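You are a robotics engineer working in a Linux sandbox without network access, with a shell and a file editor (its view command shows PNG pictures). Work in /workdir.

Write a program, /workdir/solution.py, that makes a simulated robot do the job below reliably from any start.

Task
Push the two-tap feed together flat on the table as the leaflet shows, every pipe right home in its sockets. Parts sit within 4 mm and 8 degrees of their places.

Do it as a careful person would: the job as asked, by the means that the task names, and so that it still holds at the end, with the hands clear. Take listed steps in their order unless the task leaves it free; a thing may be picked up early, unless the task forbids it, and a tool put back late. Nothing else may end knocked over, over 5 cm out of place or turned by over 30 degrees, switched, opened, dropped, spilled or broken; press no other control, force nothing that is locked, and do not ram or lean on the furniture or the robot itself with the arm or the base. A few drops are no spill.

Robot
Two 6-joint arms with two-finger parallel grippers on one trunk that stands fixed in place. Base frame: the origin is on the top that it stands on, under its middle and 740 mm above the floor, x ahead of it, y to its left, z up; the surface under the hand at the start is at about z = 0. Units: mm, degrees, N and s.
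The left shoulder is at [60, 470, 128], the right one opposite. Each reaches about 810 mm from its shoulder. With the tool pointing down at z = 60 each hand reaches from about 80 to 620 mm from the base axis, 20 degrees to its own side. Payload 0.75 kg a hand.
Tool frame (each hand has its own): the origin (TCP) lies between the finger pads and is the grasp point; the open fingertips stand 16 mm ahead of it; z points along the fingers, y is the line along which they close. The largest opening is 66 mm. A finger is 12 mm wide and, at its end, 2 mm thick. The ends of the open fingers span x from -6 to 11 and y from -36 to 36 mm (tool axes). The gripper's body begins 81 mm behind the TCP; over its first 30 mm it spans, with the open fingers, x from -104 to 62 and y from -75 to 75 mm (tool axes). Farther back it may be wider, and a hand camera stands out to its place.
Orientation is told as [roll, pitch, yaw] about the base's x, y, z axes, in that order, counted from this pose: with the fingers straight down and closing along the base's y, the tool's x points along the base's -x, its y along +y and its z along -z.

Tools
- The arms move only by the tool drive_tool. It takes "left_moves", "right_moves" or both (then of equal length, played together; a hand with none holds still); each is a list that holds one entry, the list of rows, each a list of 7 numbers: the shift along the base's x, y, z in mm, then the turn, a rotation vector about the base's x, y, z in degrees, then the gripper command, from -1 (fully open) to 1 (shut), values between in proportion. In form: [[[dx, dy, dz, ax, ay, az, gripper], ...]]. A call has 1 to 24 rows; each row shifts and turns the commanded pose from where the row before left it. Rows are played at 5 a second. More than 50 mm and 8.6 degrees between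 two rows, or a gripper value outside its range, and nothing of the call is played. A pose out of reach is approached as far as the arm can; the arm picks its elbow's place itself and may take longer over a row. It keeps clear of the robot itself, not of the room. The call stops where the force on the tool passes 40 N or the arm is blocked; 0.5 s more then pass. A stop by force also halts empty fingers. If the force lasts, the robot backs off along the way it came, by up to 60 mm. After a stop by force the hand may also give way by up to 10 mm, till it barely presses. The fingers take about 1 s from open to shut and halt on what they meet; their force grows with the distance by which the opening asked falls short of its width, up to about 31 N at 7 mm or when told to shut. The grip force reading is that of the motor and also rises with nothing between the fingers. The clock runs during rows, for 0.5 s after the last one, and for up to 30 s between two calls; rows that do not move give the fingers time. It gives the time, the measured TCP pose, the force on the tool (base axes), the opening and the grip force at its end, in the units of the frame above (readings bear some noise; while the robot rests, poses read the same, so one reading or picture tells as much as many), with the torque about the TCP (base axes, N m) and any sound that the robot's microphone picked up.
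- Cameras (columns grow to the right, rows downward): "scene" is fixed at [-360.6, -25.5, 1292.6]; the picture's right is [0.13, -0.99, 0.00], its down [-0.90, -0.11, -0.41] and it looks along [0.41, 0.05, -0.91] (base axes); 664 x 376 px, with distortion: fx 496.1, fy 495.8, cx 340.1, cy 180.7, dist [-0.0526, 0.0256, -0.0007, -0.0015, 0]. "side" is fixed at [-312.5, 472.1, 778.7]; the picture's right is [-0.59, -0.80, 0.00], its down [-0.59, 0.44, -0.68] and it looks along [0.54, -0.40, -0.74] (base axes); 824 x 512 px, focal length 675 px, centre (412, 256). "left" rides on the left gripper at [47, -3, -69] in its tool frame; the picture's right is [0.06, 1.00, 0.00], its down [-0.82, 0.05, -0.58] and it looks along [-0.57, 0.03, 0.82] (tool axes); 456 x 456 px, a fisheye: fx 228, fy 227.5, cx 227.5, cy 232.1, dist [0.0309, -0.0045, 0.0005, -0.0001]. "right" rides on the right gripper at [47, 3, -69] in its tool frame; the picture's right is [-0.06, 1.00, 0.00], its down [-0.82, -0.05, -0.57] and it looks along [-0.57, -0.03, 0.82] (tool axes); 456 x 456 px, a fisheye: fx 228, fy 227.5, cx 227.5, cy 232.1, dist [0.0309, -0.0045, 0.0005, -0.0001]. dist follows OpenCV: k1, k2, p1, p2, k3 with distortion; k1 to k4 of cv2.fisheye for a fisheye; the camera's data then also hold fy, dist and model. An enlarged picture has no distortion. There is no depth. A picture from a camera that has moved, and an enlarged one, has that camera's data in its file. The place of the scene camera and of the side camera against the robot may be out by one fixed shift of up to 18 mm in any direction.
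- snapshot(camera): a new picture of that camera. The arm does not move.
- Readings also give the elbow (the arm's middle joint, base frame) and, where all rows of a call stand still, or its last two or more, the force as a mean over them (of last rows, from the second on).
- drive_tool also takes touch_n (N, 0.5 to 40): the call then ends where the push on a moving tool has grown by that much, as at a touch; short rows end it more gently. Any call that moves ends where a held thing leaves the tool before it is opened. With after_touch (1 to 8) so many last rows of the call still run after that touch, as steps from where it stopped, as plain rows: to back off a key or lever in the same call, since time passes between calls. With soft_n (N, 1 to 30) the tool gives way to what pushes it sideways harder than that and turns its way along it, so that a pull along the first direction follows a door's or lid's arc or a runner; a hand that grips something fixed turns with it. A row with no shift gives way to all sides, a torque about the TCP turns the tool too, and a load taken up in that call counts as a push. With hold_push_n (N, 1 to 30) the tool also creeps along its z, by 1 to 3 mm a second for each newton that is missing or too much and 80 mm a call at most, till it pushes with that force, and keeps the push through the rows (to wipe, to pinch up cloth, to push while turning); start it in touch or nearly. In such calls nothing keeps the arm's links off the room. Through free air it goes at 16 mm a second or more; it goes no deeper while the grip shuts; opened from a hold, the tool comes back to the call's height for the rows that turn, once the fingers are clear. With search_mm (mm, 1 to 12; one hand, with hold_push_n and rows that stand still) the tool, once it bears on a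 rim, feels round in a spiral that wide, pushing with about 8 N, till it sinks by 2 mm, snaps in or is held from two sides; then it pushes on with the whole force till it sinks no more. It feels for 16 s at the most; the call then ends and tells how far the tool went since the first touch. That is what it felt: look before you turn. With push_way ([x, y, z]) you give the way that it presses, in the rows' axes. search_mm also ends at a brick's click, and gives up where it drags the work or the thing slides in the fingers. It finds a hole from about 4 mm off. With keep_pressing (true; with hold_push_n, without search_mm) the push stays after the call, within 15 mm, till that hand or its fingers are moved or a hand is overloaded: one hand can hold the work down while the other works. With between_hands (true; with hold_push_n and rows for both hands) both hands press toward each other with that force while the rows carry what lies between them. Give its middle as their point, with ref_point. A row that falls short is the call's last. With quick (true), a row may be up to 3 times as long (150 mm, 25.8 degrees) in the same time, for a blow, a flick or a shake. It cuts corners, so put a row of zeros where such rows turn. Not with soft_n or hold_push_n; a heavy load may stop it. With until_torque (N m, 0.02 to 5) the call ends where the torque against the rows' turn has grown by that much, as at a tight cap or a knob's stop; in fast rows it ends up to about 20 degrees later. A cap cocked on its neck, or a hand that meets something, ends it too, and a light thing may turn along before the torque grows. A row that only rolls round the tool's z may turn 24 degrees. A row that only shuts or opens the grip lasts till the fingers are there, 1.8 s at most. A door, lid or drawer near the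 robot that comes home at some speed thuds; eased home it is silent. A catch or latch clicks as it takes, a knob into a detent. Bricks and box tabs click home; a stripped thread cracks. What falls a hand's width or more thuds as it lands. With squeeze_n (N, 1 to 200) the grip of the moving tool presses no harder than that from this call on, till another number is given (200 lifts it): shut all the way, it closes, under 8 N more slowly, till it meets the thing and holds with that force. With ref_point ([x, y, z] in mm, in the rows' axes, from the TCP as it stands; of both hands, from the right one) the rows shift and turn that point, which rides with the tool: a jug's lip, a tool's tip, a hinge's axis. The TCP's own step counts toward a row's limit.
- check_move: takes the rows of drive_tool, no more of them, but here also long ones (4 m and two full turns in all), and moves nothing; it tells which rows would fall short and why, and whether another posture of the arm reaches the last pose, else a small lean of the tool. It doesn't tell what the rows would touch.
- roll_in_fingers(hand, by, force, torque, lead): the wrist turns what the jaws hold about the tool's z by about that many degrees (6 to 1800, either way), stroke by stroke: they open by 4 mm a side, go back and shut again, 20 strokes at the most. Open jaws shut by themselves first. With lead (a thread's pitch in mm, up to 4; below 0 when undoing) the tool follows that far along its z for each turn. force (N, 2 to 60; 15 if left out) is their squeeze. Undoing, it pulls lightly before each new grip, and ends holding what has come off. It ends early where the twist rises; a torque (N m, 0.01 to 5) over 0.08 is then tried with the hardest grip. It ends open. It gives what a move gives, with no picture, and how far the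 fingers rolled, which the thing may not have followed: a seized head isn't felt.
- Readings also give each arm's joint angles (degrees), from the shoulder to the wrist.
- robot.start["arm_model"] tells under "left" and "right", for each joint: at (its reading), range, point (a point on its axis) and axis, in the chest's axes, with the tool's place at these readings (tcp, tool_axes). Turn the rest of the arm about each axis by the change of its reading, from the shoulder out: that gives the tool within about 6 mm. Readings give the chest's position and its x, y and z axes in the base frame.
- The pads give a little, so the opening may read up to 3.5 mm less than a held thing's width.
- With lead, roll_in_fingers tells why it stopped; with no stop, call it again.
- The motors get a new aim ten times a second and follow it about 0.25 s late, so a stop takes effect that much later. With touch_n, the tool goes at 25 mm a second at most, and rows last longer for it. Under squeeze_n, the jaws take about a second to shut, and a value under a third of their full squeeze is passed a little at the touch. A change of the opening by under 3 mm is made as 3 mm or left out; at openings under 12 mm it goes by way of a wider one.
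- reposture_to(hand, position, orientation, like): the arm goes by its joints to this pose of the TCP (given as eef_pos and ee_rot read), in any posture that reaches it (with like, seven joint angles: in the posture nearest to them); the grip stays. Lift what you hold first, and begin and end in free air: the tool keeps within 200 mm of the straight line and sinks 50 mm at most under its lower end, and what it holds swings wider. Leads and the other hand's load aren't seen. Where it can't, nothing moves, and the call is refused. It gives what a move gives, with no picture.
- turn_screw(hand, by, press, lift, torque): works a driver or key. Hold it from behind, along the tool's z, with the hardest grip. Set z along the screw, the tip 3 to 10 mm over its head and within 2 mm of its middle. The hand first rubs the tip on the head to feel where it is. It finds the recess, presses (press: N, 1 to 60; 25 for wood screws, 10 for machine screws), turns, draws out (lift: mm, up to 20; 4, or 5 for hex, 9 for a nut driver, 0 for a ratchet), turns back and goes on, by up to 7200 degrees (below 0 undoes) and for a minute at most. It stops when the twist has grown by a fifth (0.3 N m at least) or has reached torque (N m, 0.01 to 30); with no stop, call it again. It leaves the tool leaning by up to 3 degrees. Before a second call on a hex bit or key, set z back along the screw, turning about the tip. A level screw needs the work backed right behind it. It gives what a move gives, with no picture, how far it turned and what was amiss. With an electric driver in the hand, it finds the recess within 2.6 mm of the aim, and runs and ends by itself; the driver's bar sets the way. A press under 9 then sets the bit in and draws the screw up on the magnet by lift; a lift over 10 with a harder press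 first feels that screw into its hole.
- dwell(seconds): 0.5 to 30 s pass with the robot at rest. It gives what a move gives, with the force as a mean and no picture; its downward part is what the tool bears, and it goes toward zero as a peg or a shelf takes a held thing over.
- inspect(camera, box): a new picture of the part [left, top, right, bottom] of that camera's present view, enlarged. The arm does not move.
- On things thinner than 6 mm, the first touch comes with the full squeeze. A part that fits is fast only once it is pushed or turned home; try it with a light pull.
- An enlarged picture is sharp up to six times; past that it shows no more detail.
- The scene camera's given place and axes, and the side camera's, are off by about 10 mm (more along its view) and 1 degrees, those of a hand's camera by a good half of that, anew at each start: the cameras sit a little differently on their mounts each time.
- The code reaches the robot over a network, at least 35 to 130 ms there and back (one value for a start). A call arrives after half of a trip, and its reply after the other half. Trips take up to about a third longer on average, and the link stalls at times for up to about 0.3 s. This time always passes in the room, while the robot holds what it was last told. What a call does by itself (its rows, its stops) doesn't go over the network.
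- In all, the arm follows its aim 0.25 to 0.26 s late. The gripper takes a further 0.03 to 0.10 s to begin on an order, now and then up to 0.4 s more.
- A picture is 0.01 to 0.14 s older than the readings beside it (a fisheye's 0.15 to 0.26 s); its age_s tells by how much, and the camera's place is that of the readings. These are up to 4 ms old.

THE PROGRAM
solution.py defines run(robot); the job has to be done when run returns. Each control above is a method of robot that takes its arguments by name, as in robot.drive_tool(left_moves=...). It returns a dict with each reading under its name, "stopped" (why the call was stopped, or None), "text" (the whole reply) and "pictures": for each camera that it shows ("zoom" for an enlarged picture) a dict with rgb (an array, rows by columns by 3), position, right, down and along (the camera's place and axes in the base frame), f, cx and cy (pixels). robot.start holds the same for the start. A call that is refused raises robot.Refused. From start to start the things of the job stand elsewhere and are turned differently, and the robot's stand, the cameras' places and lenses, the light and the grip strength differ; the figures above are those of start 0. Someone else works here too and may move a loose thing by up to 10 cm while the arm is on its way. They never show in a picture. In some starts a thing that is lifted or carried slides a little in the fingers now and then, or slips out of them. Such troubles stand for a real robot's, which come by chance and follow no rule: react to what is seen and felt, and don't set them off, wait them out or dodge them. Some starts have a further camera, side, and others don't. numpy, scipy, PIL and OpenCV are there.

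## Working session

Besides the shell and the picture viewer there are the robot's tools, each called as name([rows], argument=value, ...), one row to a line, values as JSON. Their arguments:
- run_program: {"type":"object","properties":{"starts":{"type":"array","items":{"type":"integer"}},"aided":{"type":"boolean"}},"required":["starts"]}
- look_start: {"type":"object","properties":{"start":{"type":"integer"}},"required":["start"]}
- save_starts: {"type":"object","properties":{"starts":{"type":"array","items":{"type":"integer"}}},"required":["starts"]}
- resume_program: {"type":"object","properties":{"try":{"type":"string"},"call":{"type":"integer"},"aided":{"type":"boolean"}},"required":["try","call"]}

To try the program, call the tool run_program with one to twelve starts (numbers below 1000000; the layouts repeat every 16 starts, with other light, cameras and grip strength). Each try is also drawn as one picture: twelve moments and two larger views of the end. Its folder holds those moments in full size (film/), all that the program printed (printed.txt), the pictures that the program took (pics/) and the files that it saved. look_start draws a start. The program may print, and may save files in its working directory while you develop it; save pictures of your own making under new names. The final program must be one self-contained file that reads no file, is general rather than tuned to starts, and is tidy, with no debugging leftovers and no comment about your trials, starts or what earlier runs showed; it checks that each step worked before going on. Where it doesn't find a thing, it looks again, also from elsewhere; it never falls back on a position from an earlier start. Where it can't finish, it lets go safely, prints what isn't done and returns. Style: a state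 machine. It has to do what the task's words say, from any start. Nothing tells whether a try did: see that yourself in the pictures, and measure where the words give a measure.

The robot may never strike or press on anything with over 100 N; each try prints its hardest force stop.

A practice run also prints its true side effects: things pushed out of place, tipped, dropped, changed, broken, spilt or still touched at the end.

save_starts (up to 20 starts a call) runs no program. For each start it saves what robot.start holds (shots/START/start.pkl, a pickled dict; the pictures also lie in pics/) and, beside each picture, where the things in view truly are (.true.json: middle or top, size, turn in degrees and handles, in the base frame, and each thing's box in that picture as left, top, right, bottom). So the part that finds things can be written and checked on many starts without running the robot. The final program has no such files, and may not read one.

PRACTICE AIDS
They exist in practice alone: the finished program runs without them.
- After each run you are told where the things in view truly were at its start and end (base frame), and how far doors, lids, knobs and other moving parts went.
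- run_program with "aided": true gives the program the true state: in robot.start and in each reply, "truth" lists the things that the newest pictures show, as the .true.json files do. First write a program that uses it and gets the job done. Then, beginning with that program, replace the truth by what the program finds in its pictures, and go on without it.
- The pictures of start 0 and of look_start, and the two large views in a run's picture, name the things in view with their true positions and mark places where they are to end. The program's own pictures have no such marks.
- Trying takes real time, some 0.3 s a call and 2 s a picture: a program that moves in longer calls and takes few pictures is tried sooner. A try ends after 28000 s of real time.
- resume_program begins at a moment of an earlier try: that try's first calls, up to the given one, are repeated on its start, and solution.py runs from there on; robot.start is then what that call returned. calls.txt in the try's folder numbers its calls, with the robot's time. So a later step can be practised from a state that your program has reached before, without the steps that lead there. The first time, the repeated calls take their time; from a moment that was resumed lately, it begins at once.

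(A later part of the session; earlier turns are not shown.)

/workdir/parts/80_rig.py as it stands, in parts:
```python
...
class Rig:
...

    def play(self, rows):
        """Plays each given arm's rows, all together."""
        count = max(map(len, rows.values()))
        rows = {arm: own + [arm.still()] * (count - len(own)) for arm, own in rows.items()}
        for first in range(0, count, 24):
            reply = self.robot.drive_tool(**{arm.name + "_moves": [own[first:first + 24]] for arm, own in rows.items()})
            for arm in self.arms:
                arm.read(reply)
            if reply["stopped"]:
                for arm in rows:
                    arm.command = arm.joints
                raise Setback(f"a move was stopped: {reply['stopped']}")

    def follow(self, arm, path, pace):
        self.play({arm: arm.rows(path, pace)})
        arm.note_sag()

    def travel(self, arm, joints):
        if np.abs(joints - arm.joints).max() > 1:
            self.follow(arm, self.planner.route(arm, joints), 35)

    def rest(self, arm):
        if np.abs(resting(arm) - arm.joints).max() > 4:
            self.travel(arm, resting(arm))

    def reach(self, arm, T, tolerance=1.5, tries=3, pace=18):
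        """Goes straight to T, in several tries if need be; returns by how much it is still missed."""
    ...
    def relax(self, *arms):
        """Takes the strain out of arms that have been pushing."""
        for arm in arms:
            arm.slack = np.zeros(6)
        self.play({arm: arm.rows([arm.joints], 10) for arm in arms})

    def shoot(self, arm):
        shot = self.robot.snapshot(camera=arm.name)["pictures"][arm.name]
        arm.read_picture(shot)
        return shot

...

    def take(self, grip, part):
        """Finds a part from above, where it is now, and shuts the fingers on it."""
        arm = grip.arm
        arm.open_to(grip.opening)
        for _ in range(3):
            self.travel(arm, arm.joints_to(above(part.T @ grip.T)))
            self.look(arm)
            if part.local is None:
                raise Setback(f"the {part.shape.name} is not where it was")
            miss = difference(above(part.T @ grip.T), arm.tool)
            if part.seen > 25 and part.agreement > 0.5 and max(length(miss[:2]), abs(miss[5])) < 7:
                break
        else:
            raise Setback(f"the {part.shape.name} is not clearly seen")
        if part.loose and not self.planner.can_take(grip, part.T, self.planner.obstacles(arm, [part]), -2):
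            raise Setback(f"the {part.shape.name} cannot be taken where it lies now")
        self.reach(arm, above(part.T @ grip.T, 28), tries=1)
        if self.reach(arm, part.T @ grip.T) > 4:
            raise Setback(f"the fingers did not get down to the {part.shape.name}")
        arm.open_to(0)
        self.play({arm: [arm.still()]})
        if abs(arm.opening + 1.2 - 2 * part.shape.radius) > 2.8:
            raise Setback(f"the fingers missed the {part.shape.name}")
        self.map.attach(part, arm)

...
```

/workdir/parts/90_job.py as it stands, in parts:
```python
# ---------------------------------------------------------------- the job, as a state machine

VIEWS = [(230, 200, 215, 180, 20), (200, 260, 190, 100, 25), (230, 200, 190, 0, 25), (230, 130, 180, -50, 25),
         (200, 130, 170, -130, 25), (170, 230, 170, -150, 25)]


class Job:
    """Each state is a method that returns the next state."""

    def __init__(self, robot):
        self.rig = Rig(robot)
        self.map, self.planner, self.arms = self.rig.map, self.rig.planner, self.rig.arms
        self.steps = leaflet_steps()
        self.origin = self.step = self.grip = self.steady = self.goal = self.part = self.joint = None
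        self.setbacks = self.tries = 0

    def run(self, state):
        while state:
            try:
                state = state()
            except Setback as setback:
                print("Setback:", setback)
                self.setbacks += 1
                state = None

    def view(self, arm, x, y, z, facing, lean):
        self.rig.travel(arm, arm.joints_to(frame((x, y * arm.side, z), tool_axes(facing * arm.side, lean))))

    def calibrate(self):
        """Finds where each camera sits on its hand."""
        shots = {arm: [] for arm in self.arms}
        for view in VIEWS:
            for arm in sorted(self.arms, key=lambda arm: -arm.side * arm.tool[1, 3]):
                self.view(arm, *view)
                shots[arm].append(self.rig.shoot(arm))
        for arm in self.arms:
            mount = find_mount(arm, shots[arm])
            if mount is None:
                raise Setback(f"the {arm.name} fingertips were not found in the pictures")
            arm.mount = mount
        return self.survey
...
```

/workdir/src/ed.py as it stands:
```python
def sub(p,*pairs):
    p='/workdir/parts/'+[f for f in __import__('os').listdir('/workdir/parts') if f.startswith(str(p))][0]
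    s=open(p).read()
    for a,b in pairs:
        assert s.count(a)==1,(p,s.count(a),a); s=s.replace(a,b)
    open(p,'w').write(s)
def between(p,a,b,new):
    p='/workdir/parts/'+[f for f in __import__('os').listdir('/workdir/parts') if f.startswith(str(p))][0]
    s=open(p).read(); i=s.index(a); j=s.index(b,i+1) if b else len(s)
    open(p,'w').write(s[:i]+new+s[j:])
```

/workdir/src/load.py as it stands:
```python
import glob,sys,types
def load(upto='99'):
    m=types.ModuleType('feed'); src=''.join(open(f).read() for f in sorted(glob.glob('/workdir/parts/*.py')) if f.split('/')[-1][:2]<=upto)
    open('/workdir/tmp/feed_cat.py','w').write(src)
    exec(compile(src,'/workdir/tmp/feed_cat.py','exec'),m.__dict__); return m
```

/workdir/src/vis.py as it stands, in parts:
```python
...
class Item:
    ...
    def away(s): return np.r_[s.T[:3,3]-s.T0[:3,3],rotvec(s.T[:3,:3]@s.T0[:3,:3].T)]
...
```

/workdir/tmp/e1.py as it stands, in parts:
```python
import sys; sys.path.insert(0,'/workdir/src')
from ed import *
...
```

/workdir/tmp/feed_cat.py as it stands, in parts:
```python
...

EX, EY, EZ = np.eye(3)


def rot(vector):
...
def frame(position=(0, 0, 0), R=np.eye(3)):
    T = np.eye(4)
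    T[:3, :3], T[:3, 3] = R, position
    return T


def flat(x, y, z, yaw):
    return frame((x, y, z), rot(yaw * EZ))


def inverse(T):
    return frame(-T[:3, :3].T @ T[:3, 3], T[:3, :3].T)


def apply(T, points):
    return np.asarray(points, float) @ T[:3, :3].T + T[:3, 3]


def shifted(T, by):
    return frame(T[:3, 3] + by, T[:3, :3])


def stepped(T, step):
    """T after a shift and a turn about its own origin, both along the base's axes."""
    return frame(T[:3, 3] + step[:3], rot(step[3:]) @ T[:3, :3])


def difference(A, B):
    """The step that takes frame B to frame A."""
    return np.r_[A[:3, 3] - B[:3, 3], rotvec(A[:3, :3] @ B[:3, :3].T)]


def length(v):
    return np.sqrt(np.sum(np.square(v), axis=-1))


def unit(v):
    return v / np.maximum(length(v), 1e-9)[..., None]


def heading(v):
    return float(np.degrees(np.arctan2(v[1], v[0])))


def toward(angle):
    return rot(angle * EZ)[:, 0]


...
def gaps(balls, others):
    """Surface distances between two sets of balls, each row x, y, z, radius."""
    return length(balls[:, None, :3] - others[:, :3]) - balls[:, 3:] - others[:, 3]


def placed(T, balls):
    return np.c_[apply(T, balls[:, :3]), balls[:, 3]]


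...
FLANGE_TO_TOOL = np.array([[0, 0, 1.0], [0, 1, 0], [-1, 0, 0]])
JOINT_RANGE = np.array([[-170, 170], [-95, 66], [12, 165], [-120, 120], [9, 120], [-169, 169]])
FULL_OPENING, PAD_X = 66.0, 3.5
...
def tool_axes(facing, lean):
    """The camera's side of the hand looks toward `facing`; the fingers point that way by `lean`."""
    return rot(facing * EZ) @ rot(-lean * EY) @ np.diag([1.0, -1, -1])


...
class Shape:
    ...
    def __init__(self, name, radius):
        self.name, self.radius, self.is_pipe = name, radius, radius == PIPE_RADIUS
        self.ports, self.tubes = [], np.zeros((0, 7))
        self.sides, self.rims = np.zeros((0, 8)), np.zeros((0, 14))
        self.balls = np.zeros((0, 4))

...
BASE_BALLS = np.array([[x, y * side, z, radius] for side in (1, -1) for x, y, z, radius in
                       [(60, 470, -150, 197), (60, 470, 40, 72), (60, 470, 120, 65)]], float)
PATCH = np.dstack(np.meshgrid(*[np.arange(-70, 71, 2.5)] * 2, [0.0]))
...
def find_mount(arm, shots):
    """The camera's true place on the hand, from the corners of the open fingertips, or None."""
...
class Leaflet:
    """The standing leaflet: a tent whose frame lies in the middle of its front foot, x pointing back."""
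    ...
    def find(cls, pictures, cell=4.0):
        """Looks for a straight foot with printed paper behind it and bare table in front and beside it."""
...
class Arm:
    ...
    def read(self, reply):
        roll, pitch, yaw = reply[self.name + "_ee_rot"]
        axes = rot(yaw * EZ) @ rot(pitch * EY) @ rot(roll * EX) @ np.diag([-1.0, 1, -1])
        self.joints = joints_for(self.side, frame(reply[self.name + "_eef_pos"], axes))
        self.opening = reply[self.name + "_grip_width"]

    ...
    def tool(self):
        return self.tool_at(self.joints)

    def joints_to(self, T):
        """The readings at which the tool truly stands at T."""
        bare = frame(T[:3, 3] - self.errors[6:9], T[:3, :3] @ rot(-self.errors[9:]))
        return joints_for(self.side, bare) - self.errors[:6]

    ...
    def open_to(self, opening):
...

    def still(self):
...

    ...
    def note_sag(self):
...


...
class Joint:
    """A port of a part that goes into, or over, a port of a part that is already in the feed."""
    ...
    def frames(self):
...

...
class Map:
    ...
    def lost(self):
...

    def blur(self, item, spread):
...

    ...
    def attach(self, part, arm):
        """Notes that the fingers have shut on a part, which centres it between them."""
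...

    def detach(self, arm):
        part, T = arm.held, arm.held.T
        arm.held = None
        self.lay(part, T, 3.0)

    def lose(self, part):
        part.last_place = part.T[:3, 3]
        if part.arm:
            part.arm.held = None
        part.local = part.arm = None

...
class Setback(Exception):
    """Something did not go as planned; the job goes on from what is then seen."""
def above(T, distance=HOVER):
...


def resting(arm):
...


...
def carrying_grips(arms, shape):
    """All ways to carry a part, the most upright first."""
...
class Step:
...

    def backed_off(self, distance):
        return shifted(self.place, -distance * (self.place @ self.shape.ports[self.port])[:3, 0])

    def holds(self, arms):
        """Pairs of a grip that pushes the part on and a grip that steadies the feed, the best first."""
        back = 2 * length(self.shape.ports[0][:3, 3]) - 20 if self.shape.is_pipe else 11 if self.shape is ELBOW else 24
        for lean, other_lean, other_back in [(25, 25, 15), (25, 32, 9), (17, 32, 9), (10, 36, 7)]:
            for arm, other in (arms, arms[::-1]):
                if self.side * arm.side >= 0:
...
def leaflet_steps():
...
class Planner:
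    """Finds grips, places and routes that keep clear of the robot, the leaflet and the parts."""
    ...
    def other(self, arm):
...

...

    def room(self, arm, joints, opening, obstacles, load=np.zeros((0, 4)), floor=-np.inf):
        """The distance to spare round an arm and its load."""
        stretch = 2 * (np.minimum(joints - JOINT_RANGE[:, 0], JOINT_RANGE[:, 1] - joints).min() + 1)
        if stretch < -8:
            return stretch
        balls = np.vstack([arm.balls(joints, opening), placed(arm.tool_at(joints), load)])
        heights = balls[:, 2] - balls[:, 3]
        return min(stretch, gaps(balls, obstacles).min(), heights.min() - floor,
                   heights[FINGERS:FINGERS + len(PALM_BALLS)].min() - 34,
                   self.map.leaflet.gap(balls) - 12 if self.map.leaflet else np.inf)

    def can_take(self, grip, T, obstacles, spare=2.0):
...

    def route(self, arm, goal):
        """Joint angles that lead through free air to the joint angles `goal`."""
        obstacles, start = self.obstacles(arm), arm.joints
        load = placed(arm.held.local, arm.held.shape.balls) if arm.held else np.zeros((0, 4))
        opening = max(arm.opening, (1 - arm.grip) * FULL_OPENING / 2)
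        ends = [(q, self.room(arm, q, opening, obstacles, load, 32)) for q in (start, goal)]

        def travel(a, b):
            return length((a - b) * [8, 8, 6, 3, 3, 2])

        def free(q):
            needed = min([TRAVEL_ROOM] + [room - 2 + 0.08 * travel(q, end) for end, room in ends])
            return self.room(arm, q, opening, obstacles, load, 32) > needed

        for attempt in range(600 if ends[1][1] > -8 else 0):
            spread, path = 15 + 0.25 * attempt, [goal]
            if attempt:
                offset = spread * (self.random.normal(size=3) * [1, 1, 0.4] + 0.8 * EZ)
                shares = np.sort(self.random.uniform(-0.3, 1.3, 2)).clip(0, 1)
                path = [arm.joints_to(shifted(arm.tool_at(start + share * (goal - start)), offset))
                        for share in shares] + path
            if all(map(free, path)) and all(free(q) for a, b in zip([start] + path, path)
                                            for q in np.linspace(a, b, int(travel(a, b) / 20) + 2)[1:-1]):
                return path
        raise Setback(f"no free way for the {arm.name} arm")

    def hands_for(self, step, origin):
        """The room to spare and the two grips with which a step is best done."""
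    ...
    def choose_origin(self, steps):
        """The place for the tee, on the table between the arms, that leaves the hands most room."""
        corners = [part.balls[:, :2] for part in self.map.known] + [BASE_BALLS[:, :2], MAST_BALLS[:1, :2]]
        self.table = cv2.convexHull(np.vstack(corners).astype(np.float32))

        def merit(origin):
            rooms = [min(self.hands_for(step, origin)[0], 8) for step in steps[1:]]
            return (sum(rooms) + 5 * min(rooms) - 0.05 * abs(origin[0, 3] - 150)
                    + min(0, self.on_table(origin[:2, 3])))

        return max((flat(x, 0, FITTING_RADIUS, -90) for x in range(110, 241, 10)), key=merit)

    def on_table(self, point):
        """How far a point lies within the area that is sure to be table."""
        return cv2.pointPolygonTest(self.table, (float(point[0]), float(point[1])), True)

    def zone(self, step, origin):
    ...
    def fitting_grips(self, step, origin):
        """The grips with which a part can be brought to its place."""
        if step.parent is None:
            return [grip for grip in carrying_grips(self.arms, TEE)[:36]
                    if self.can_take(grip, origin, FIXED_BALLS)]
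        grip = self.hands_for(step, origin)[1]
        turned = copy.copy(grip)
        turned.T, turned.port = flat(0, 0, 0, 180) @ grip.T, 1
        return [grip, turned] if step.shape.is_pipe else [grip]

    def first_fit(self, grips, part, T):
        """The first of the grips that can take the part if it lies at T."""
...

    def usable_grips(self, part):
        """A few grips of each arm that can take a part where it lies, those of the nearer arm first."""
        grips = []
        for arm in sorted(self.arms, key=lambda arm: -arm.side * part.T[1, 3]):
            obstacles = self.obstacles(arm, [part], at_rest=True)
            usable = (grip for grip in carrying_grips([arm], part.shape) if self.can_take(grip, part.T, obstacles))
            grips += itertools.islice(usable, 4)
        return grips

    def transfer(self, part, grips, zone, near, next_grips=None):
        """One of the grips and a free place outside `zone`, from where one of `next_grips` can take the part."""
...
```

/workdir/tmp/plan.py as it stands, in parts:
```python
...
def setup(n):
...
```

View /workdir/tmp/a.png

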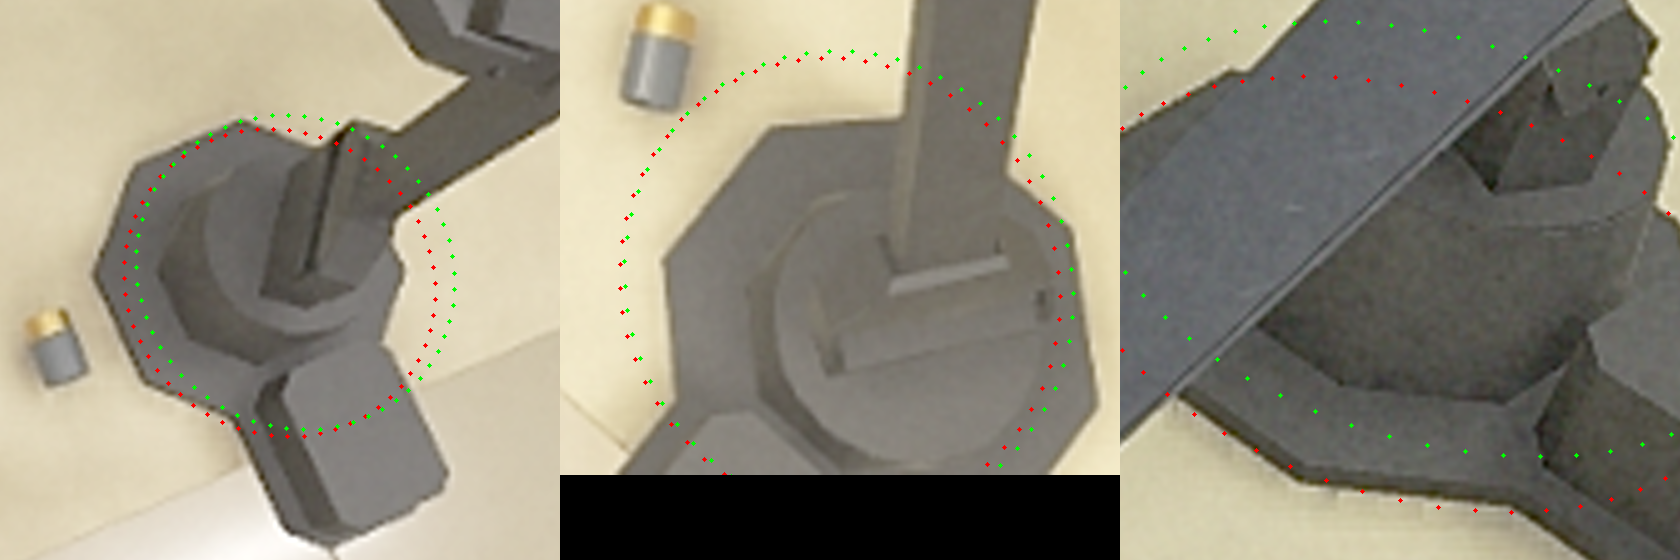

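```bash
cd /workdir; cat > tmp/e2.py <<'E'
import sys; sys.path.insert(0,'/workdir/src')
from ed import *
sub(40,("(60, 470, -150, 197)","(60, 470, -60, 128)"))
sub(20,("[-95, 66]","[-95, 56]"))
sub(70,('''    def backed_off(self, distance):
        return shifted(self.place, -distance * (self.place @ self.shape.ports[self.port])[:3, 0])
''','''    def backed_off(self, distance):
        return shifted(self.place, -distance * (self.place @ self.shape.ports[self.port])[:3, 0])

    def shortfall(self, part):
        """How far a part, with the pipe between it and the steadied fitting, is from being home."""
        place = self.steady.part.T @ inverse(self.steady.place) @ self.place
        return (place - part.T)[:3, 3] @ (place @ self.shape.ports[self.port])[:3, 0]
'''),('''            return [grip for grip in carrying_grips(self.arms, TEE)[:36]
                    if self.can_take(grip, origin, FIXED_BALLS)]''','''            return [grip for grip in carrying_grips(self.arms, TEE)[:36] if self.can_take(grip, origin, FIXED_BALLS)]'''))
between(70,"    def usable_grips",None,'''    def transfer(self, part, zone, near, next_grips=None):
        """A grip, of the nearer arm if it can be, and a place to which it can carry a part; or None."""
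        for arm in sorted(self.arms, key=lambda arm: -arm.side * part.T[1, 3]):
            obstacles = self.obstacles(arm, [part], at_rest=True)
            usable = (grip for grip in carrying_grips([arm], part.shape) if self.can_take(grip, part.T, obstacles))
            plan = self.find_place(part, list(itertools.islice(usable, 4)), zone, near, next_grips)
            if plan:
                return plan
        return None

    def find_place(self, part, grips, zone, near, next_grips=None):
        """One of the grips and a free place outside `zone`, from where one of `next_grips` can take the part."""
        obstacles = {arm: self.obstacles(arm, [part], at_rest=True) for arm in self.arms}
        taken = np.vstack([zone + [0, 0, 0, 28], FIXED_BALLS + [0, 0, 0, 25]]
                          + [other.balls + [0, 0, 0, 26] for other in self.map.known if other is not part])
        spots = [spot for spot in itertools.product(range(-100, 400, 20), range(-380, 381, 20))
                 if grips and self.on_table(spot) > 12 and gaps(np.array([[*spot, 16, 13]]), taken).min() > 0]
        for spot in sorted(spots, key=lambda spot: length(near[:2] - spot)):
            for turn in sorted(range(-180, 180, 30), key=abs):
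                T = flat(*spot, part.shape.radius, heading(part.T[:3, 0]) + turn)
                balls = placed(T, part.shape.balls)
                if (gaps(balls, taken).min() < 0 or self.map.leaflet.gap(balls) < 45
                        or min(map(self.on_table, balls)) < -5):
                    continue
                if next_grips is None or any(self.can_take(grip, T, obstacles[grip.arm], 8) for grip in next_grips):
                    for grip in grips:
                        if self.can_take(grip, T, obstacles[grip.arm], 5):
                            return grip, T
        return None

    def view_of(self, arm, point, height):
        """Joint angles, near the present ones, at which the camera looks down on a point; or None."""
        obstacles = self.obstacles(arm, at_rest=True)
        views = [arm.joints_to(frame(np.r_[point[:2], height] - back * toward(facing), tool_axes(facing, lean)))
                 for facing in range(0, 360, 30) for back, lean in ((30, 25), (-70, 10))]
        views.sort(key=lambda joints: np.abs(joints - arm.joints).sum())
        return next((joints for joints in views if self.room(arm, joints, FULL_OPENING, obstacles) > 12), None)


''')
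between(80,"    def play(","    def follow(",'''    def play(self, rows):
        """Plays each given arm's rows, all together."""
        count = max(map(len, rows.values()))
        rows = {arm: own + [arm.still()] * (count - len(own)) for arm, own in rows.items()}
        for first in range(0, count, 24):
            try:
                reply = self.robot.drive_tool(**{arm.name + "_moves": [own[first:first + 24]]
                                                 for arm, own in rows.items()})
                trouble = reply["stopped"]
            except self.robot.Refused as refusal:
                reply, trouble = self.robot.dwell(seconds=0.5), refusal
            for arm in self.arms:
                arm.read(reply)
                if arm.held and arm.opening < 2 * arm.held.shape.radius - 8:
                    trouble = f"the {arm.held.shape.name} has left the {arm.name} hand"
                    self.map.lose(arm.held)
            if trouble:
                for arm in rows:
                    arm.command, arm.slack = arm.joints + arm.slack - arm.sag, arm.slack
                raise Setback(f"a move was cut short: {trouble}")

''')
sub(80,("arm.command, arm.slack = arm.joints + arm.slack - arm.sag, arm.slack","arm.command = arm.joints"))
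between(80,"    def take(",None,'''    def look_at(self, arm, point, height):
        """Looks down on a point of the table, if the arm can get there."""
        joints = self.planner.view_of(arm, point, height)
        if joints is not None:
            self.rest(self.planner.other(arm))
            self.travel(arm, joints)
            self.look(arm)

    def take(self, grip, part):
        """Makes sure from above that a part is still there, and shuts the fingers on it."""
        arm, name, planned = grip.arm, part.shape.name, part.T
        arm.open_to(grip.opening)
        for height in (HOVER, HOVER - 15):
            self.travel(arm, arm.joints_to(above(part.T @ grip.T, height)))
            self.look(arm)
            if part.local is None or length(difference(part.T, planned)) > 20:
                raise Setback(f"the {name} is not where it was")
            if part.seen > 25 and part.agreement > 0.5:
                break
        else:
            raise Setback(f"the {name} is not clearly seen")
        if part.loose and not self.planner.can_take(grip, part.T, self.planner.obstacles(arm, [part]), -3):
            raise Setback(f"there is no room for the fingers round the {name}")
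        self.reach(arm, above(part.T @ grip.T, 32), 4.0, 2)
        if self.reach(arm, part.T @ grip.T) > 4:
            raise Setback(f"the fingers did not get down to the {name}")
        arm.open_to(0)
        self.play({arm: [arm.still()]})
        if abs(arm.opening + 1.2 - 2 * part.shape.radius) > 2.8:
            raise Setback(f"the fingers missed the {name}")
        self.map.attach(part, arm)

    def rise(self, *arms):
        self.play({arm: arm.rows([arm.joints_to(above(arm.tool))], 18) for arm in arms})
        for arm in arms:
            arm.note_sag()

    def open_fingers(self, arm):
        part, arm.held = arm.held, None
        arm.open_to(np.clip(arm.opening + 16, 46, FULL_OPENING))
        if part:
            self.map.lay(part, part.T, 3.0)
        self.play({arm: [arm.still()]})

    def let_go(self, *arms):
        for arm in arms:
            self.open_fingers(arm)
        self.rise(*arms)

    def carry_to(self, arm, T):
        """Takes what an arm holds through the air, and looks whether it has slid in the fingers."""
        self.travel(arm, arm.joints_to(T))
        self.map.blur(arm.held, [3, 0, 2, 0, 3, 0])
        self.look(arm)

    def put(self, grip, T):
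        """Lays what an arm holds on the table at T."""
        arm, part, pose = grip.arm, grip.arm.held, T @ grip.T
        self.carry_to(arm, above(pose))
        balls = placed(pose @ part.local, part.shape.balls)
        lowest = (balls[:, 2] - balls[:, 3]).min()
        pose = shifted(pose, np.r_[(T - pose @ part.local)[:2, 3], max(-0.5 - lowest, -3)])
        if gaps(placed(T, part.shape.balls), self.planner.obstacles(arm)).min() < 5:
            raise Setback(f"the place for the {part.shape.name} is not free")
        self.reach(arm, above(pose, 15), tries=1)
        self.reach(arm, pose, 2.5, 2)
        self.let_go(arm)
        self.look(arm)


''')
between(60,"    def detach(","    def lose(","")
open('/workdir/parts/90_job.py','w').write('''# ---------------------------------------------------------------- the job, as a state machine

VIEWS = np.array([(230, 200, 215, 180, 20), (200, 260, 190, 100, 25), (230, 200, 190, 0, 25),
                  (230, 130, 180, -50, 25), (200, 130, 170, -130, 25), (170, 230, 170, -150, 25)], float)
DITHER = [(0, 0), (0, 0), (1.3, 0), (-1.3, 0), (0, 1.3), (0, -1.3)]
MOST_OFFSET, MOST_SHORTFALL = 2.8, 1.8
MOST_STATES, MOST_SETBACKS, MOST_NUDGES = 400, 30, 10


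class Job:
    """Each state is a method that returns the next state. After a Setback the next state is `recover`."""

    def __init__(self, robot):
        self.rig = Rig(robot)
        self.map, self.planner, self.arms = self.rig.map, self.rig.planner, self.rig.arms
        self.steps = leaflet_steps()
        self.origin = self.step = self.part = self.joint = self.grip = self.steady = self.goal = None
        self.setbacks = self.tries = self.nudges = 0
        self.checked = False

    def run(self, state):
        for _ in range(MOST_STATES):
            try:
                state = state()
            except Setback as setback:
                print("Setback:", setback)
                self.setbacks += 1
                state = self.recover
            if state is None or self.setbacks > MOST_SETBACKS:
                break
        self.finish()

    @property
    def waiting(self):
        return [step for step in self.steps if step.part is None]

    def decide(self):
        """Chooses what to do next from what the map shows."""
        if not all(arm.calibrated for arm in self.arms):
            return self.calibrate
        if self.map.leaflet is None:
            return self.survey
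        if self.map.lost:
            return self.search
        self.locate_feed()
        if not self.waiting:
            return self.inspect
        self.step = step = self.waiting[0]
        grips = self.planner.fitting_grips(step, self.origin)
        options = [(self.planner.first_fit(grips, part, part.T), part)
                   for part in self.map.known if part.loose and part.shape is step.shape]
        self.grip, self.part = min(options, key=lambda option: (option[0] is None, -step.side * option[1].T[1, 3]))
        self.goal = self.origin
        if self.in_the_way(20):
            return self.clear
        if self.grip is None:
            return self.relay
        return self.fetch if step.parent else self.carry

    def locate_feed(self):
        """The feed's frame is chosen freely at first; from the first joint on it is the tee's own."""
        tee = self.map.parts[0]
        if self.origin is None:
            self.origin = self.planner.choose_origin(self.steps)
        if self.map.joints:
            self.origin = flat(*tee.T[:2, 3], FITTING_RADIUS, heading(tee.T[:3, 0]))
        else:
            miss = difference(tee.T, self.origin)
            self.steps[0].part = tee if length(miss[:2]) < 7 and abs(miss[5]) < 4 else None

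    def in_the_way(self, margin):
        zone, used = self.planner.zone(self.step, self.origin), (self.part, self.steps[0].part)
        return [part for part in self.map.known
                if part.loose and part not in used and gaps(part.balls, zone).min() < margin]

    def kept_free(self):
        return np.vstack([np.zeros((0, 4))] + [self.planner.zone(step, self.origin) for step in self.waiting])

    # ------------------------------------------------------------ finding things

    def view(self, arm, view):
        x, y, z, facing, lean = view + self.planner.random.normal(0, 6, 5) * bool(self.setbacks)
        self.rig.travel(arm, arm.joints_to(frame((x, y * arm.side, z), tool_axes(facing * arm.side, lean))))

    def calibrate(self):
        """Finds where each camera sits on its hand."""
        shots = {arm: [] for arm in self.arms}
        for view in VIEWS:
            for arm in sorted(self.arms, key=lambda arm: -arm.side * arm.tool[1, 3]):
                self.view(arm, view)
                shots[arm].append(self.rig.shoot(arm))
        for arm in self.arms:
            mount = find_mount(arm, shots[arm])
            if mount is None:
                raise Setback(f"the {arm.name} fingertips were not found in the pictures")
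            arm.mount, arm.calibrated = mount, True
        return self.decide

    def survey(self):
        """Finds the leaflet and the parts."""
        pictures = []
        for view in VIEWS[::-1]:
            for arm in self.arms:
                self.view(arm, view)
                pictures += self.rig.look(arm)
        self.map.leaflet = Leaflet.find(pictures)
        if self.map.leaflet is None:
            raise Setback("the leaflet was not found")
        return self.decide

    def search(self):
        """Looks for a missing part round where it was last seen, and then farther and farther away."""
        part = self.map.lost[0]
        centre, spread = ((150, 0, 0), 150) if part.last_place is None else (part.last_place, 0)
        for attempt in range(14):
            point = centre + (spread + 20 * attempt) * self.planner.random.normal(size=3)
            self.rig.look_at(self.arms[int(point[1] < 0)], np.clip(point, -420, 420), 130)
            if part.local is not None:
                return self.decide
        raise Setback(f"a {part.shape.name} was not found")

    # ------------------------------------------------------------ moving loose parts

    def clear(self):
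        """Plans to move a part out of the way, if it can be to where it is easy to take later."""
        for part in self.in_the_way(20):
            uses = [step for step in self.waiting if step.shape is part.shape and step.side * part.T[1, 3] >= 0]
            for next_grips in [self.planner.fitting_grips(step, self.origin) for step in uses[:1]] + [None]:
                plan = self.planner.transfer(part, self.kept_free(), part.T[:3, 3], next_grips)
                if plan:
                    self.part, (self.grip, self.goal) = part, plan
                    return self.carry
        raise Setback(f"there is no room for the {self.step.name}")

    def relay(self):
        """Plans to move the next part to where it can be taken with the grip that fits it."""
        step, nothing = self.step, np.zeros((0, 4))
        near = (self.origin @ step.backed_off(60) if step.parent else self.origin)[:3, 3]
        plan = (self.planner.transfer(self.part, nothing, near, self.planner.fitting_grips(step, self.origin))
                or self.planner.transfer(self.part, placed(self.part.T, step.shape.balls), near))
        if not plan:
            raise Setback(f"the {step.name} cannot be taken where it lies")
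        self.grip, self.goal = plan
        return self.carry

    def carry(self):
        """Moves a loose part to another place."""
        self.rig.rest(self.planner.other(self.grip.arm))
        self.rig.take(self.grip, self.part)
        self.rig.rise(self.grip.arm)
        self.rig.put(self.grip, self.goal)
        return self.decide

    # ------------------------------------------------------------ making a joint

    def aim(self, depth, dither=(0, 0)):
        """The pushing hand's pose with the part in line with the joint and `depth` mm into it."""
        port = self.joint.frames()[1]
        axis = -port[:3, 0]
        across = unit(np.cross(EZ, axis))
        own = frame(port[:3, 3], np.column_stack([axis, across, np.cross(axis, across)])) @ frame((depth, *dither))
        return own @ inverse(self.part.local @ self.part.shape.ports[self.joint.port])

    def look_at_joint(self):
        self.rig.look(self.grip.arm, self.steady.arm)
        return self.joint.state()

    def fetch(self):
        """Picks up the next part with the grip that will push it on, and brings it above its joint."""
        arm, step, part = self.grip.arm, self.step, self.part
        self.rig.rest(self.planner.other(arm))
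        self.rig.take(self.grip, part)
        if self.grip.port != step.port:
            part.local = part.local @ flat(0, 0, 0, 180)
        self.rig.rise(arm)
        self.joint, self.tries = Joint(part, step.port, step.parent.part, step.parent_port), 0
        self.rig.carry_to(arm, above(self.origin @ step.backed_off(DEPTH + LEAD_IN) @ inverse(part.local)))
        return self.hold

    def hold(self):
        """Steadies the feed with the other hand, and raises a drooping pipe that is to take a fitting."""
        part = self.step.steady.part
        if part.local is None or length(difference(part.T, self.origin @ self.step.steady.place)) > 20:
            raise Setback(f"the {part.shape.name} is not where it was")
        self.steady = self.planner.hands_for(self.step, self.origin)[2]
        self.rig.take(self.steady, part)
        for _ in range(3):
            self.look_at_joint()
            missing = self.part.shape.radius + 2 - self.joint.frames()[1][2, 3]
            if missing < 1:
                break
            self.rig.reach(self.steady.arm, shifted(self.steady.arm.tool, min(missing + 0.5, 5) * EZ), 1.2)
        if self.in_the_way(2):
            raise Setback(f"something lies in the way of the {self.step.name}")
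        self.rig.reach(self.grip.arm, self.aim(-LEAD_IN), 3.0, 2)
        return self.line_up

    def line_up(self):
        """Brings the part in line with the joint, just short of it."""
        self.look_at_joint()
        for _ in range(3):
            self.rig.reach(self.grip.arm, self.aim(-4), 1.4, 2, 5)
            _, offset, turn = self.look_at_joint()
            if length(offset) < 2 and length(turn) < 2:
                break
        return self.enter

    def enter(self):
        """Feeds the part in by a few millimetres; backs off if it has met the rim."""
        arm = self.grip.arm
        for depth in (-1, 1.5, 4, 7):
            self.rig.reach(arm, self.aim(depth, DITHER[self.tries]), tries=1, pace=2)
        if self.look_at_joint()[0] > 3:
            return self.push
        self.tries += 1
        if self.tries == len(DITHER):
            raise Setback(f"the {self.step.name} does not go on")
        self.rig.reach(arm, self.aim(-6), 2.0, 2, 5)
        return self.line_up

    def push(self):
        """Pushes the part home, and farther each time that the pictures show it short."""
        arm, step = self.grip.arm, self.step
        self.rig.reach(arm, self.aim(DEPTH - 7), tries=1, pace=5)
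        for beyond in (2.5, 4, 7, 11):
            depth = self.joint.state()[0] + step.shortfall(self.part) + beyond
            self.rig.play({arm: arm.rows([arm.joints_to(self.aim(depth))], 3)})
            self.rig.relax(arm, self.steady.arm)
            self.look_at_joint()
            if step.shortfall(self.part) < 1.2:
                break
        if step.shortfall(self.part) > 6:
            raise Setback(f"the {step.name} does not go home")
        step.part, self.part.fitted, self.joint.parent.fitted = self.part, True, True
        self.map.joints.append(self.joint)
        return self.release

    def release(self):
        self.rig.let_go(self.grip.arm, self.steady.arm)
        self.rig.look(*self.arms)
        return self.decide

    # ------------------------------------------------------------ checking the finished feed

    def faults(self):
        """The fittings and free pipe ends that are not home or not in their places."""
        ends = [step for step in self.steps[1:] if step.part and (not step.shape.is_pipe or step.side == 0)]
        return [step for step in ends if step.shortfall(step.part) > MOST_SHORTFALL
                or length((step.part.T - self.origin @ step.place)[:3, 3]) > MOST_OFFSET]

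    def place_of(self, step):
        """Where a fitted part belongs: the tee on the line between the elbows, all else by the tee."""
        if step.parent:
            return self.origin @ step.place
        left, right = (other.part.T[:3, 3] for other in self.steps if other.shape is ELBOW)
        along = unit(right - left)
        return flat(*(left + along * ((self.origin[:3, 3] - left) @ along))[:2], FITTING_RADIUS, heading(along))

    def misfit(self, step, place):
        """How far a part is from a place, its turn counted by what it does to the parts beyond."""
        miss = difference(place, step.part.T)
        return length(miss[:2]) + {TEE: 137, ELBOW: 50}.get(step.shape, 20) * np.radians(abs(miss[5]))

    def inspect(self):
        """Measures the whole feed, and chooses a part to nudge if anything is amiss."""
        for arm in self.arms:
            for x, y in ((30, 40), (130, -50)):
                self.rig.look_at(arm, apply(self.origin, (-x * arm.side, y, 0)), 95)
        self.locate_feed()
        faults, self.checked = self.faults(), True
        if not faults or self.nudges == MOST_NUDGES:
            return None
        chain = [faults[0]]
        while chain[0].steady and chain[-1].side:
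            chain.insert(0, chain[0].steady)
        self.step = next((step for step in chain if self.misfit(step, self.place_of(step)) > 2), faults[0])
        return self.nudge

    def nudge(self):
        """Takes hold of a fitted part and moves it to its place."""
        self.nudges, self.checked = self.nudges + 1, False
        step, place = self.step, self.place_of(self.step)
        self.part, self.grip = step.part, self.planner.fitting_grips(step, self.origin)[0]
        arm = self.grip.arm
        self.rig.rest(self.planner.other(arm))
        self.rig.take(self.grip, self.part)
        for _ in range(4):
            self.rig.look(arm)
            place = self.place_of(step) if step.parent is None else self.map.parts[0].T @ step.place
            if self.misfit(step, place) < 1.0:
                break
            miss = difference(place, self.part.T) * [1, 1, 0, 0, 0, 1]
            self.rig.reach(arm, stepped(self.part.T, miss) @ inverse(self.part.local), 1.0, 2, 3)
        self.rig.let_go(arm)
        return self.decide

    # ------------------------------------------------------------ setbacks and the end

    def recover(self):
        """Draws a part back out of an unfinished joint, frees both hands and lifts them."""
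        carrier = self.grip.arm if self.grip and self.grip.arm.held and not self.part.fitted else None
        if carrier and self.joint and self.joint.part is self.part and self.joint.parent.local is not None:
            depth, offset, _ = self.joint.state()
            if depth > -5 and length(offset) < 10:
                self.rig.reach(carrier, self.aim(-LEAD_IN), 3.0, 2, 5)
        self.joint = None
        for arm in self.arms:
            if arm is not carrier and arm.grip > -1:
                self.rig.open_fingers(arm)
            if arm.tool[2, 3] < 55:
                self.rig.rise(arm)
        return self.lay_down if carrier else self.decide

    def lay_down(self):
        """Puts the part that is still in the hand on a free place."""
        plan = self.planner.find_place(self.part, [self.grip], self.kept_free(), self.part.T[:3, 3])
        plan = plan or self.planner.find_place(self.part, [self.grip], np.zeros((0, 4)), self.part.T[:3, 3])
        if not plan:
            raise Setback(f"there is no place for the {self.part.shape.name}")
        self.rig.rest(self.planner.other(self.grip.arm))
        self.rig.put(*plan)
        return self.decide

    def finish(self):
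        """Leaves the hands empty and clear, and tells what is not done."""
        for _ in range(3):
            try:
                if self.recover() == self.lay_down:
                    self.lay_down()
                for arm in self.arms:
                    self.rig.rest(arm)
                break
            except Setback as setback:
                print("Setback:", setback)
        undone = [f"the {step.name} is not fitted" for step in self.waiting]
        if self.checked:
            undone += [f"the {step.name} is not right in its place" for step in self.faults()]
        elif not undone:
            undone = ["the feed has not been measured"]
        print("Not done: " + "; ".join(undone) if undone else "The feed is together.")


def run(robot):
    job = Job(robot)
    job.run(job.decide)
''')
E
python tmp/e2.py
cat > tmp/mock.py <<'E'
"""runs the job's logic without robot or vision"""
import sys,io,contextlib; sys.path.insert(0,'tmp')
import plan; from plan import *
F=plan.F=load.load('99')
class Rob:
    class Refused(Exception): pass
def run(n,verbose=False,jitter=0,seed=0):
    M,T=setup(n); rng=np.random.default_rng(seed)
    if jitter:
        for p in M.known:
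            for _ in range(20):
                old=p.local; p.local=F.stepped(old,np.r_[rng.normal(0,jitter,2),0,0,0,rng.normal(0,jitter)])
                if F.gaps(p.balls,np.vstack([F.FIXED_BALLS]+[o.balls for o in M.known if o is not p])).min()>18 and M.leaflet.gap(p.balls)>30: break
                p.local=old
    r=Rob(); r.start=pickle.load(open(f'shots/{n}/start.pkl','rb')); job=F.Job(r)
    rig=job.rig; job.map=rig.map=M; job.arms=rig.arms=M.arms; job.planner=rig.planner=F.Planner(M)
    log=[]; worst=[0]
    for a in M.arms:
        a.calibrated=True; a.joints=F.resting(a)
        def rows(path,pace,a=a): return [('to',path[-1])]
        a.rows=rows
    def play(rows):
        for a,rr in rows.items():
            if rr[0][0]=='to':
                q=rr[0][1]; old=a.joints; a.joints=q; worst[0]=max(worst[0],q[1])
                if a.held and job.joint and job.joint.part is a.held and not a.held.fitted and F.length(job.joint.state()[1])<3 and job.joint.state()[0]>28: a.joints=a.joints_to(job.aim(28))
            a.opening=(1-a.grip)*33
            if a.grip==1:
                p=min(M.known,key=lambda p:F.length(p.balls[:,:3]-a.tool[:3,3]).min()); a.opening=2*p.shape.radius-1.2
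    def look(*arms,**k):
        for p in M.known: p.seen,p.agreement=99,1
        if job.joint and job.joint.parent.shape.is_pipe: job.joint.parent.local[2,3]=18
    rig.play=play; rig.look=look; rig.relax=lambda *a:None
    for name in 'clear relay carry fetch nudge recover lay_down inspect'.split():
        def w(f=getattr(job,name),name=name):
            log.append(name[:3]+(job.grip.arm.name[0].upper() if name in('carry','fetch') else ''))
            if verbose: print(name,job.step.name,job.part.shape.name,job.part.T[:2,3],job.goal[:2,3])
            if name=='inspect':
                for s in job.steps: s.part.local[2,3]=16
            return f()
        setattr(job,name,w)
    t=time.time(); out=io.StringIO()
    with contextlib.redirect_stdout(sys.stdout if verbose else out): job.run(job.decide)
    print(n,'X0 %.0f'%job.origin[0,3],'carries',sum(l.startswith('car') for l in log),'j2max %.0f'%worst[0],'%.0fs'%(time.time()-t),sorted(set(out.getvalue().split('\n')))[1:],flush=True)
if __name__=='__main__':
    for n in map(int,sys.argv[3:]): run(n,sys.argv[1]=='v',float(sys.argv[2]))
E
(python tmp/mock.py q 0 0 1 2 3 4 5 6 7 > tmp/m1.txt 2>&1 & python tmp/mock.py q 0 8 9 10 11 12 13 14 15 > tmp/m2.txt 2>&1; wait); cat tmp/m1.txt tmp/m2.txt | cut -c1-400
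```

```text
0 X0 150 carries 3 j2max 54 8s ['Not done: the right elbow is not fitted; the left short pipe is not fitted; the right short pipe is not fitted; the left socket is not fitted; the right socket is not fitted; the branch pipe is not fitted', 'Setback: the fingers missed the tee']
1 X0 170 carries 2 j2max 38 12s ['Not done: the left long pipe is not fitted; the right long pipe is not fitted; the left elbow is not fitted; the right elbow is not fitted; the left short pipe is not fitted; the right short pipe is not fitted; the left socket is not fitted; the right socket is not fitted; the branch pipe is not fitted', 'Setback: there is no room for the left long pipe']
2 X0 150 carries 7 j2max 53 9s ['Not done: the right elbow is not fitted; the left short pipe is not fitted; the right short pipe is not fitted; the left socket is not fitted; the right socket is not fitted; the branch pipe is not fitted', 'Setback: the fingers missed the tee']
3 X0 150 carries 5 j2max 53 8s ['Not done: the right elbow is not fitted; the left short pipe is not fitted; the right short pipe is not fitted; the left socket is not fitted; the right socket is not fitted; the branch pipe is not fitted', 'Setback: the fingers missed the tee']
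4 X0 190 carries 4 j2max 52 8s ['Not done: the right elbow is not fitted; the left short pipe is not fitted; the right short pipe is not fitted; the left socket is not fitted; the right socket is not fitted; the branch pipe is not fitted', 'Setback: the fingers missed the tee']
5 X0 210 carries 7 j2max 54 9s ['Not done: the right elbow is not fitted; the left short pipe is not fitted; the right short pipe is not fitted; the left socket is not fitted; the right socket is not fitted; the branch pipe is not fitted', 'Setback: the fingers missed the tee']
6 X0 130 carries 6 j2max 50 15s ['Not done: the right elbow is not fitted; the left short pipe is not fitted; the right short pipe is not fitted; the left socket is not fitted; the right socket is not fitted; the branch pipe is not fitted', 'Setback: the fingers missed the tee']
7 X0 150 carries 6 j2max 53 8s ['Not done: the right elbow is not fitted; the left short pipe is not fitted; the right short pipe is not fitted; the left socket is not fitted; the right socket is not fitted; the branch pipe is not fitted', 'Setback: the fingers missed the tee']
8 X0 170 carries 6 j2max 54 9s ['Not done: the right elbow is not fitted; the left short pipe is not fitted; the right short pipe is not fitted; the left socket is not fitted; the right socket is not fitted; the branch pipe is not fitted', 'Setback: the fingers missed the tee']
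9 X0 150 carries 4 j2max 49 9s ['Not done: the right elbow is not fitted; the left short pipe is not fitted; the right short pipe is not fitted; the left socket is not fitted; the right socket is not fitted; the branch pipe is not fitted', 'Setback: the fingers missed the tee']
10 X0 150 carries 8 j2max 54 8s ['Not done: the right elbow is not fitted; the left short pipe is not fitted; the right short pipe is not fitted; the left socket is not fitted; the right socket is not fitted; the branch pipe is not fitted', 'Setback: the fingers missed the tee']
11 X0 150 carries 5 j2max 52 7s ['Not done: the right elbow is not fitted; the left short pipe is not fitted; the right short pipe is not fitted; the left socket is not fitted; the right socket is not fitted; the branch pipe is not fitted', 'Setback: the fingers missed the tee']
12 X0 150 carries 3 j2max 48 8s ['Not done: the right elbow is not fitted; the left short pipe is not fitted; the right short pipe is not fitted; the left socket is not fitted; the right socket is not fitted; the branch pipe is not fitted', 'Setback: the fingers missed the tee']
13 X0 150 carries 4 j2max 53 9s ['Not done: the right elbow is not fitted; the left short pipe is not fitted; the right short pipe is not fitted; the left socket is not fitted; the right socket is not fitted; the branch pipe is not fitted', 'Setback: the fingers missed the tee']
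14 X0 140 carries 3 j2max 54 11s ['Not done: the right elbow is not fitted; the left short pipe is not fitted; the right short pipe is not fitted; the left socket is not fitted; the right socket is not fitted; the branch pipe is not fitted', 'Setback: the fingers missed the tee']
15 X0 150 carries 6 j2max 53 8s ['Not done: the right elbow is not fitted; the left short pipe is not fitted; the right short pipe is not fitted; the left socket is not fitted; the right socket is not fitted; the branch pipe is not fitted', 'Setback: the fingers missed the tee']
```

```bash
cd /workdir; python - <<'E'
s=open('tmp/mock.py').read()
s=s.replace("F.length(p.balls[:,:3]-a.tool[:3,3]).min())","F.length(p.balls[:,:3]-a.tool[:3,3]).min()-2*p.shape.radius)")
s=s.replace("sorted(set(out.getvalue().split('\\n')))[1:]","[x[:60] for x in sorted(set(out.getvalue().split('\\n')))[1:]]")
open('tmp/mock.py','w').write(s)
E
(python tmp/mock.py q 0 0 1 2 3 4 5 6 7 > tmp/m1.txt 2>&1 & python tmp/mock.py q 0 8 9 10 11 12 13 14 15 > tmp/m2.txt 2>&1; wait); cat tmp/m1.txt tmp/m2.txt | cut -c1-400; python tmp/mock.py v 0 1 | head -8; python - <<'E'
import sys; sys.path.insert(0,'tmp')
from plan import *
M,T=setup(1); print([(p.shape.name,p.T[:2,3].round()) for p in M.known],M.leaflet.T[:2,3])
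E
```

```text
0 X0 150 carries 5 j2max 55 5s ['The feed is together.']
1 X0 170 carries 2 j2max 38 11s ['Not done: the left long pipe is not fitted; the right long p', 'Setback: there is no room for the left long pipe']
2 X0 150 carries 9 j2max 55 6s ['The feed is together.']
3 X0 150 carries 8 j2max 53 8s ['The feed is together.']
4 X0 190 carries 7 j2max 52 6s ['The feed is together.']
5 X0 210 carries 9 j2max 57 5s ['The feed is together.']
6 X0 130 carries 7 j2max 49 7s ['The feed is together.']
7 X0 150 carries 7 j2max 53 5s ['The feed is together.']
8 X0 170 carries 9 j2max 54 8s ['The feed is together.']
9 X0 150 carries 8 j2max 53 8s ['The feed is together.']
10 X0 150 carries 12 j2max 54 8s ['The feed is together.']
11 X0 150 carries 8 j2max 54 7s ['The feed is together.']
12 X0 150 carries 5 j2max 54 7s ['The feed is together.']
13 X0 150 carries 7 j2max 54 7s ['The feed is together.']
14 X0 140 carries 6 j2max 54 6s ['The feed is together.']
15 X0 150 carries 9 j2max 54 7s ['The feed is together.']
carry tee tee [172.8  42. ] [170.   0.]
clear left long pipe long pipe [ 121. -206.] [170.   0.]
carry left long pipe short pipe [240. 112.] [120. 240.]
clear left long pipe long pipe [ 121. -206.] [170.   0.]
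Setback: there is no room for the left long pipe
recover left long pipe long pipe [ 121. -206.] [170.   0.]
clear left long pipe long pipe [ 121. -206.] [170.   0.]
Setback: there is no room for the left long pipe
[('tee', array([173.,  42.])), ('long pipe', array([ 121., -206.])), ('long pipe', array([   4., -323.])), ('elbow', array([ 130., -306.])), ('elbow', array([ 77., -88.])), ('short pipe', array([ 21., 207.])), ('short pipe', array([113., 318.])), ('short pipe', array([240., 112.])), ('socket', array([115., 140.])), ('socket', array([239., 246.]))] [-103.5   -0. ]
```

```bash
cd /workdir; cat > tmp/e3.py <<'E'
import sys; sys.path.insert(0,'/workdir/src')
from ed import *
sub(70,('''        corners = [part.balls[:, :2] for part in self.map.known] + [BASE_BALLS[:, :2], MAST_BALLS[:1, :2]]
        self.table = cv2.convexHull(np.vstack(corners).astype(np.float32))
''','''        standing = np.concatenate([part.balls[:, 0] for part in self.map.known] + [[0, self.map.leaflet.T[0, 3]]])
        self.table = standing.min(), standing.max()
'''),('''        """How far a point lies within the area that is sure to be table."""
        return cv2.pointPolygonTest(self.table, (float(point[0]), float(point[1])), True)
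''','''        """How far a point lies within the strip on which things were seen to stand."""
        return min(point[0] - self.table[0], self.table[1] - point[0])
'''))
sub(90,('''            for next_grips in [self.planner.fitting_grips(step, self.origin) for step in uses[:1]] + [None]:
                plan = self.planner.transfer(part, self.kept_free(), part.T[:3, 3], next_grips)
''','''            wishes = [(self.waiting, self.planner.fitting_grips(step, self.origin)) for step in uses[:1]]
            for steps, next_grips in wishes + [(self.waiting, None), ([self.step], None)]:
                plan = self.planner.transfer(part, self.kept_free(steps), part.T[:3, 3], next_grips)
'''),('''    def kept_free(self):
        return np.vstack([np.zeros((0, 4))] + [self.planner.zone(step, self.origin) for step in self.waiting])
''','''    def kept_free(self, steps):
        return np.vstack([NO_BALLS] + [self.planner.zone(step, self.origin) for step in steps])
'''),('''        step, nothing = self.step, np.zeros((0, 4))
''','''        step = self.step
'''),("transfer(self.part, nothing, near","transfer(self.part, NO_BALLS, near"),
('''        plan = self.planner.find_place(self.part, [self.grip], self.kept_free(), self.part.T[:3, 3])
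        plan = plan or self.planner.find_place(self.part, [self.grip], np.zeros((0, 4)), self.part.T[:3, 3])
''','''        plan = (self.planner.find_place(self.part, [self.grip], self.kept_free(self.waiting), self.part.T[:3, 3])
                or self.planner.find_place(self.part, [self.grip], NO_BALLS, self.part.T[:3, 3]))
'''))
sub(10,("EX, EY, EZ = np.eye(3)\n","EX, EY, EZ = np.eye(3)\nNO_BALLS = np.zeros((0, 4))\n"))
sub(70,("load=np.zeros((0, 4))","load=NO_BALLS"),("if arm.held else np.zeros((0, 4))","if arm.held else NO_BALLS"))
sub(30,("self.balls = np.zeros((0, 4))","self.balls = NO_BALLS"))
E
python tmp/e3.py
(python tmp/mock.py q 0 0 1 2 3 4 5 6 7 > tmp/m1.txt 2>&1 & python tmp/mock.py q 0 8 9 10 11 12 13 14 15 > tmp/m2.txt 2>&1; wait); cat tmp/m1.txt tmp/m2.txt | cut -c1-400
(python tmp/mock.py q 25 0 1 2 3 4 5 6 7 > tmp/m1.txt 2>&1 & python tmp/mock.py q 25 8 9 10 11 12 13 14 15 > tmp/m2.txt 2>&1; wait); cat tmp/m1.txt tmp/m2.txt | cut -c1-400
```

```text
0 X0 150 carries 5 j2max 55 5s ['The feed is together.']
1 X0 170 carries 8 j2max 54 7s ['The feed is together.']
2 X0 150 carries 9 j2max 55 5s ['The feed is together.']
3 X0 150 carries 8 j2max 51 7s ['The feed is together.']
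4 X0 190 carries 7 j2max 52 6s ['The feed is together.']
5 X0 210 carries 9 j2max 57 5s ['The feed is together.']
6 X0 130 carries 7 j2max 49 7s ['The feed is together.']
7 X0 150 carries 7 j2max 53 5s ['The feed is together.']
8 X0 170 carries 9 j2max 54 8s ['The feed is together.']
9 X0 150 carries 8 j2max 54 7s ['The feed is together.']
10 X0 150 carries 12 j2max 54 8s ['The feed is together.']
11 X0 150 carries 8 j2max 54 7s ['The feed is together.']
12 X0 150 carries 5 j2max 54 8s ['The feed is together.']
13 X0 150 carries 7 j2max 54 7s ['The feed is together.']
14 X0 140 carries 6 j2max 54 6s ['The feed is together.']
15 X0 150 carries 9 j2max 54 8s ['The feed is together.']
0 X0 150 carries 5 j2max 54 6s ['The feed is together.']
1 X0 170 carries 9 j2max 54 6s ['The feed is together.']
2 X0 150 carries 9 j2max 55 8s ['The feed is together.']
3 X0 150 carries 8 j2max 54 8s ['The feed is together.']
4 X0 190 carries 8 j2max 52 5s ['The feed is together.']
5 X0 210 carries 8 j2max 57 5s ['The feed is together.']
6 X0 130 carries 9 j2max 54 9s ['The feed is together.']
7 X0 150 carries 9 j2max 54 7s ['The feed is together.']
8 X0 170 carries 9 j2max 54 9s ['The feed is together.']
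9 X0 150 carries 7 j2max 52 8s ['The feed is together.']
10 X0 150 carries 10 j2max 51 7s ['The feed is together.']
11 X0 150 carries 8 j2max 52 8s ['The feed is together.']
12 X0 150 carries 6 j2max 54 9s ['The feed is together.']
13 X0 150 carries 8 j2max 54 9s ['The feed is together.']
14 X0 140 carries 8 j2max 53 8s ['The feed is together.']
15 X0 150 carries 6 j2max 52 9s ['The feed is together.']
```

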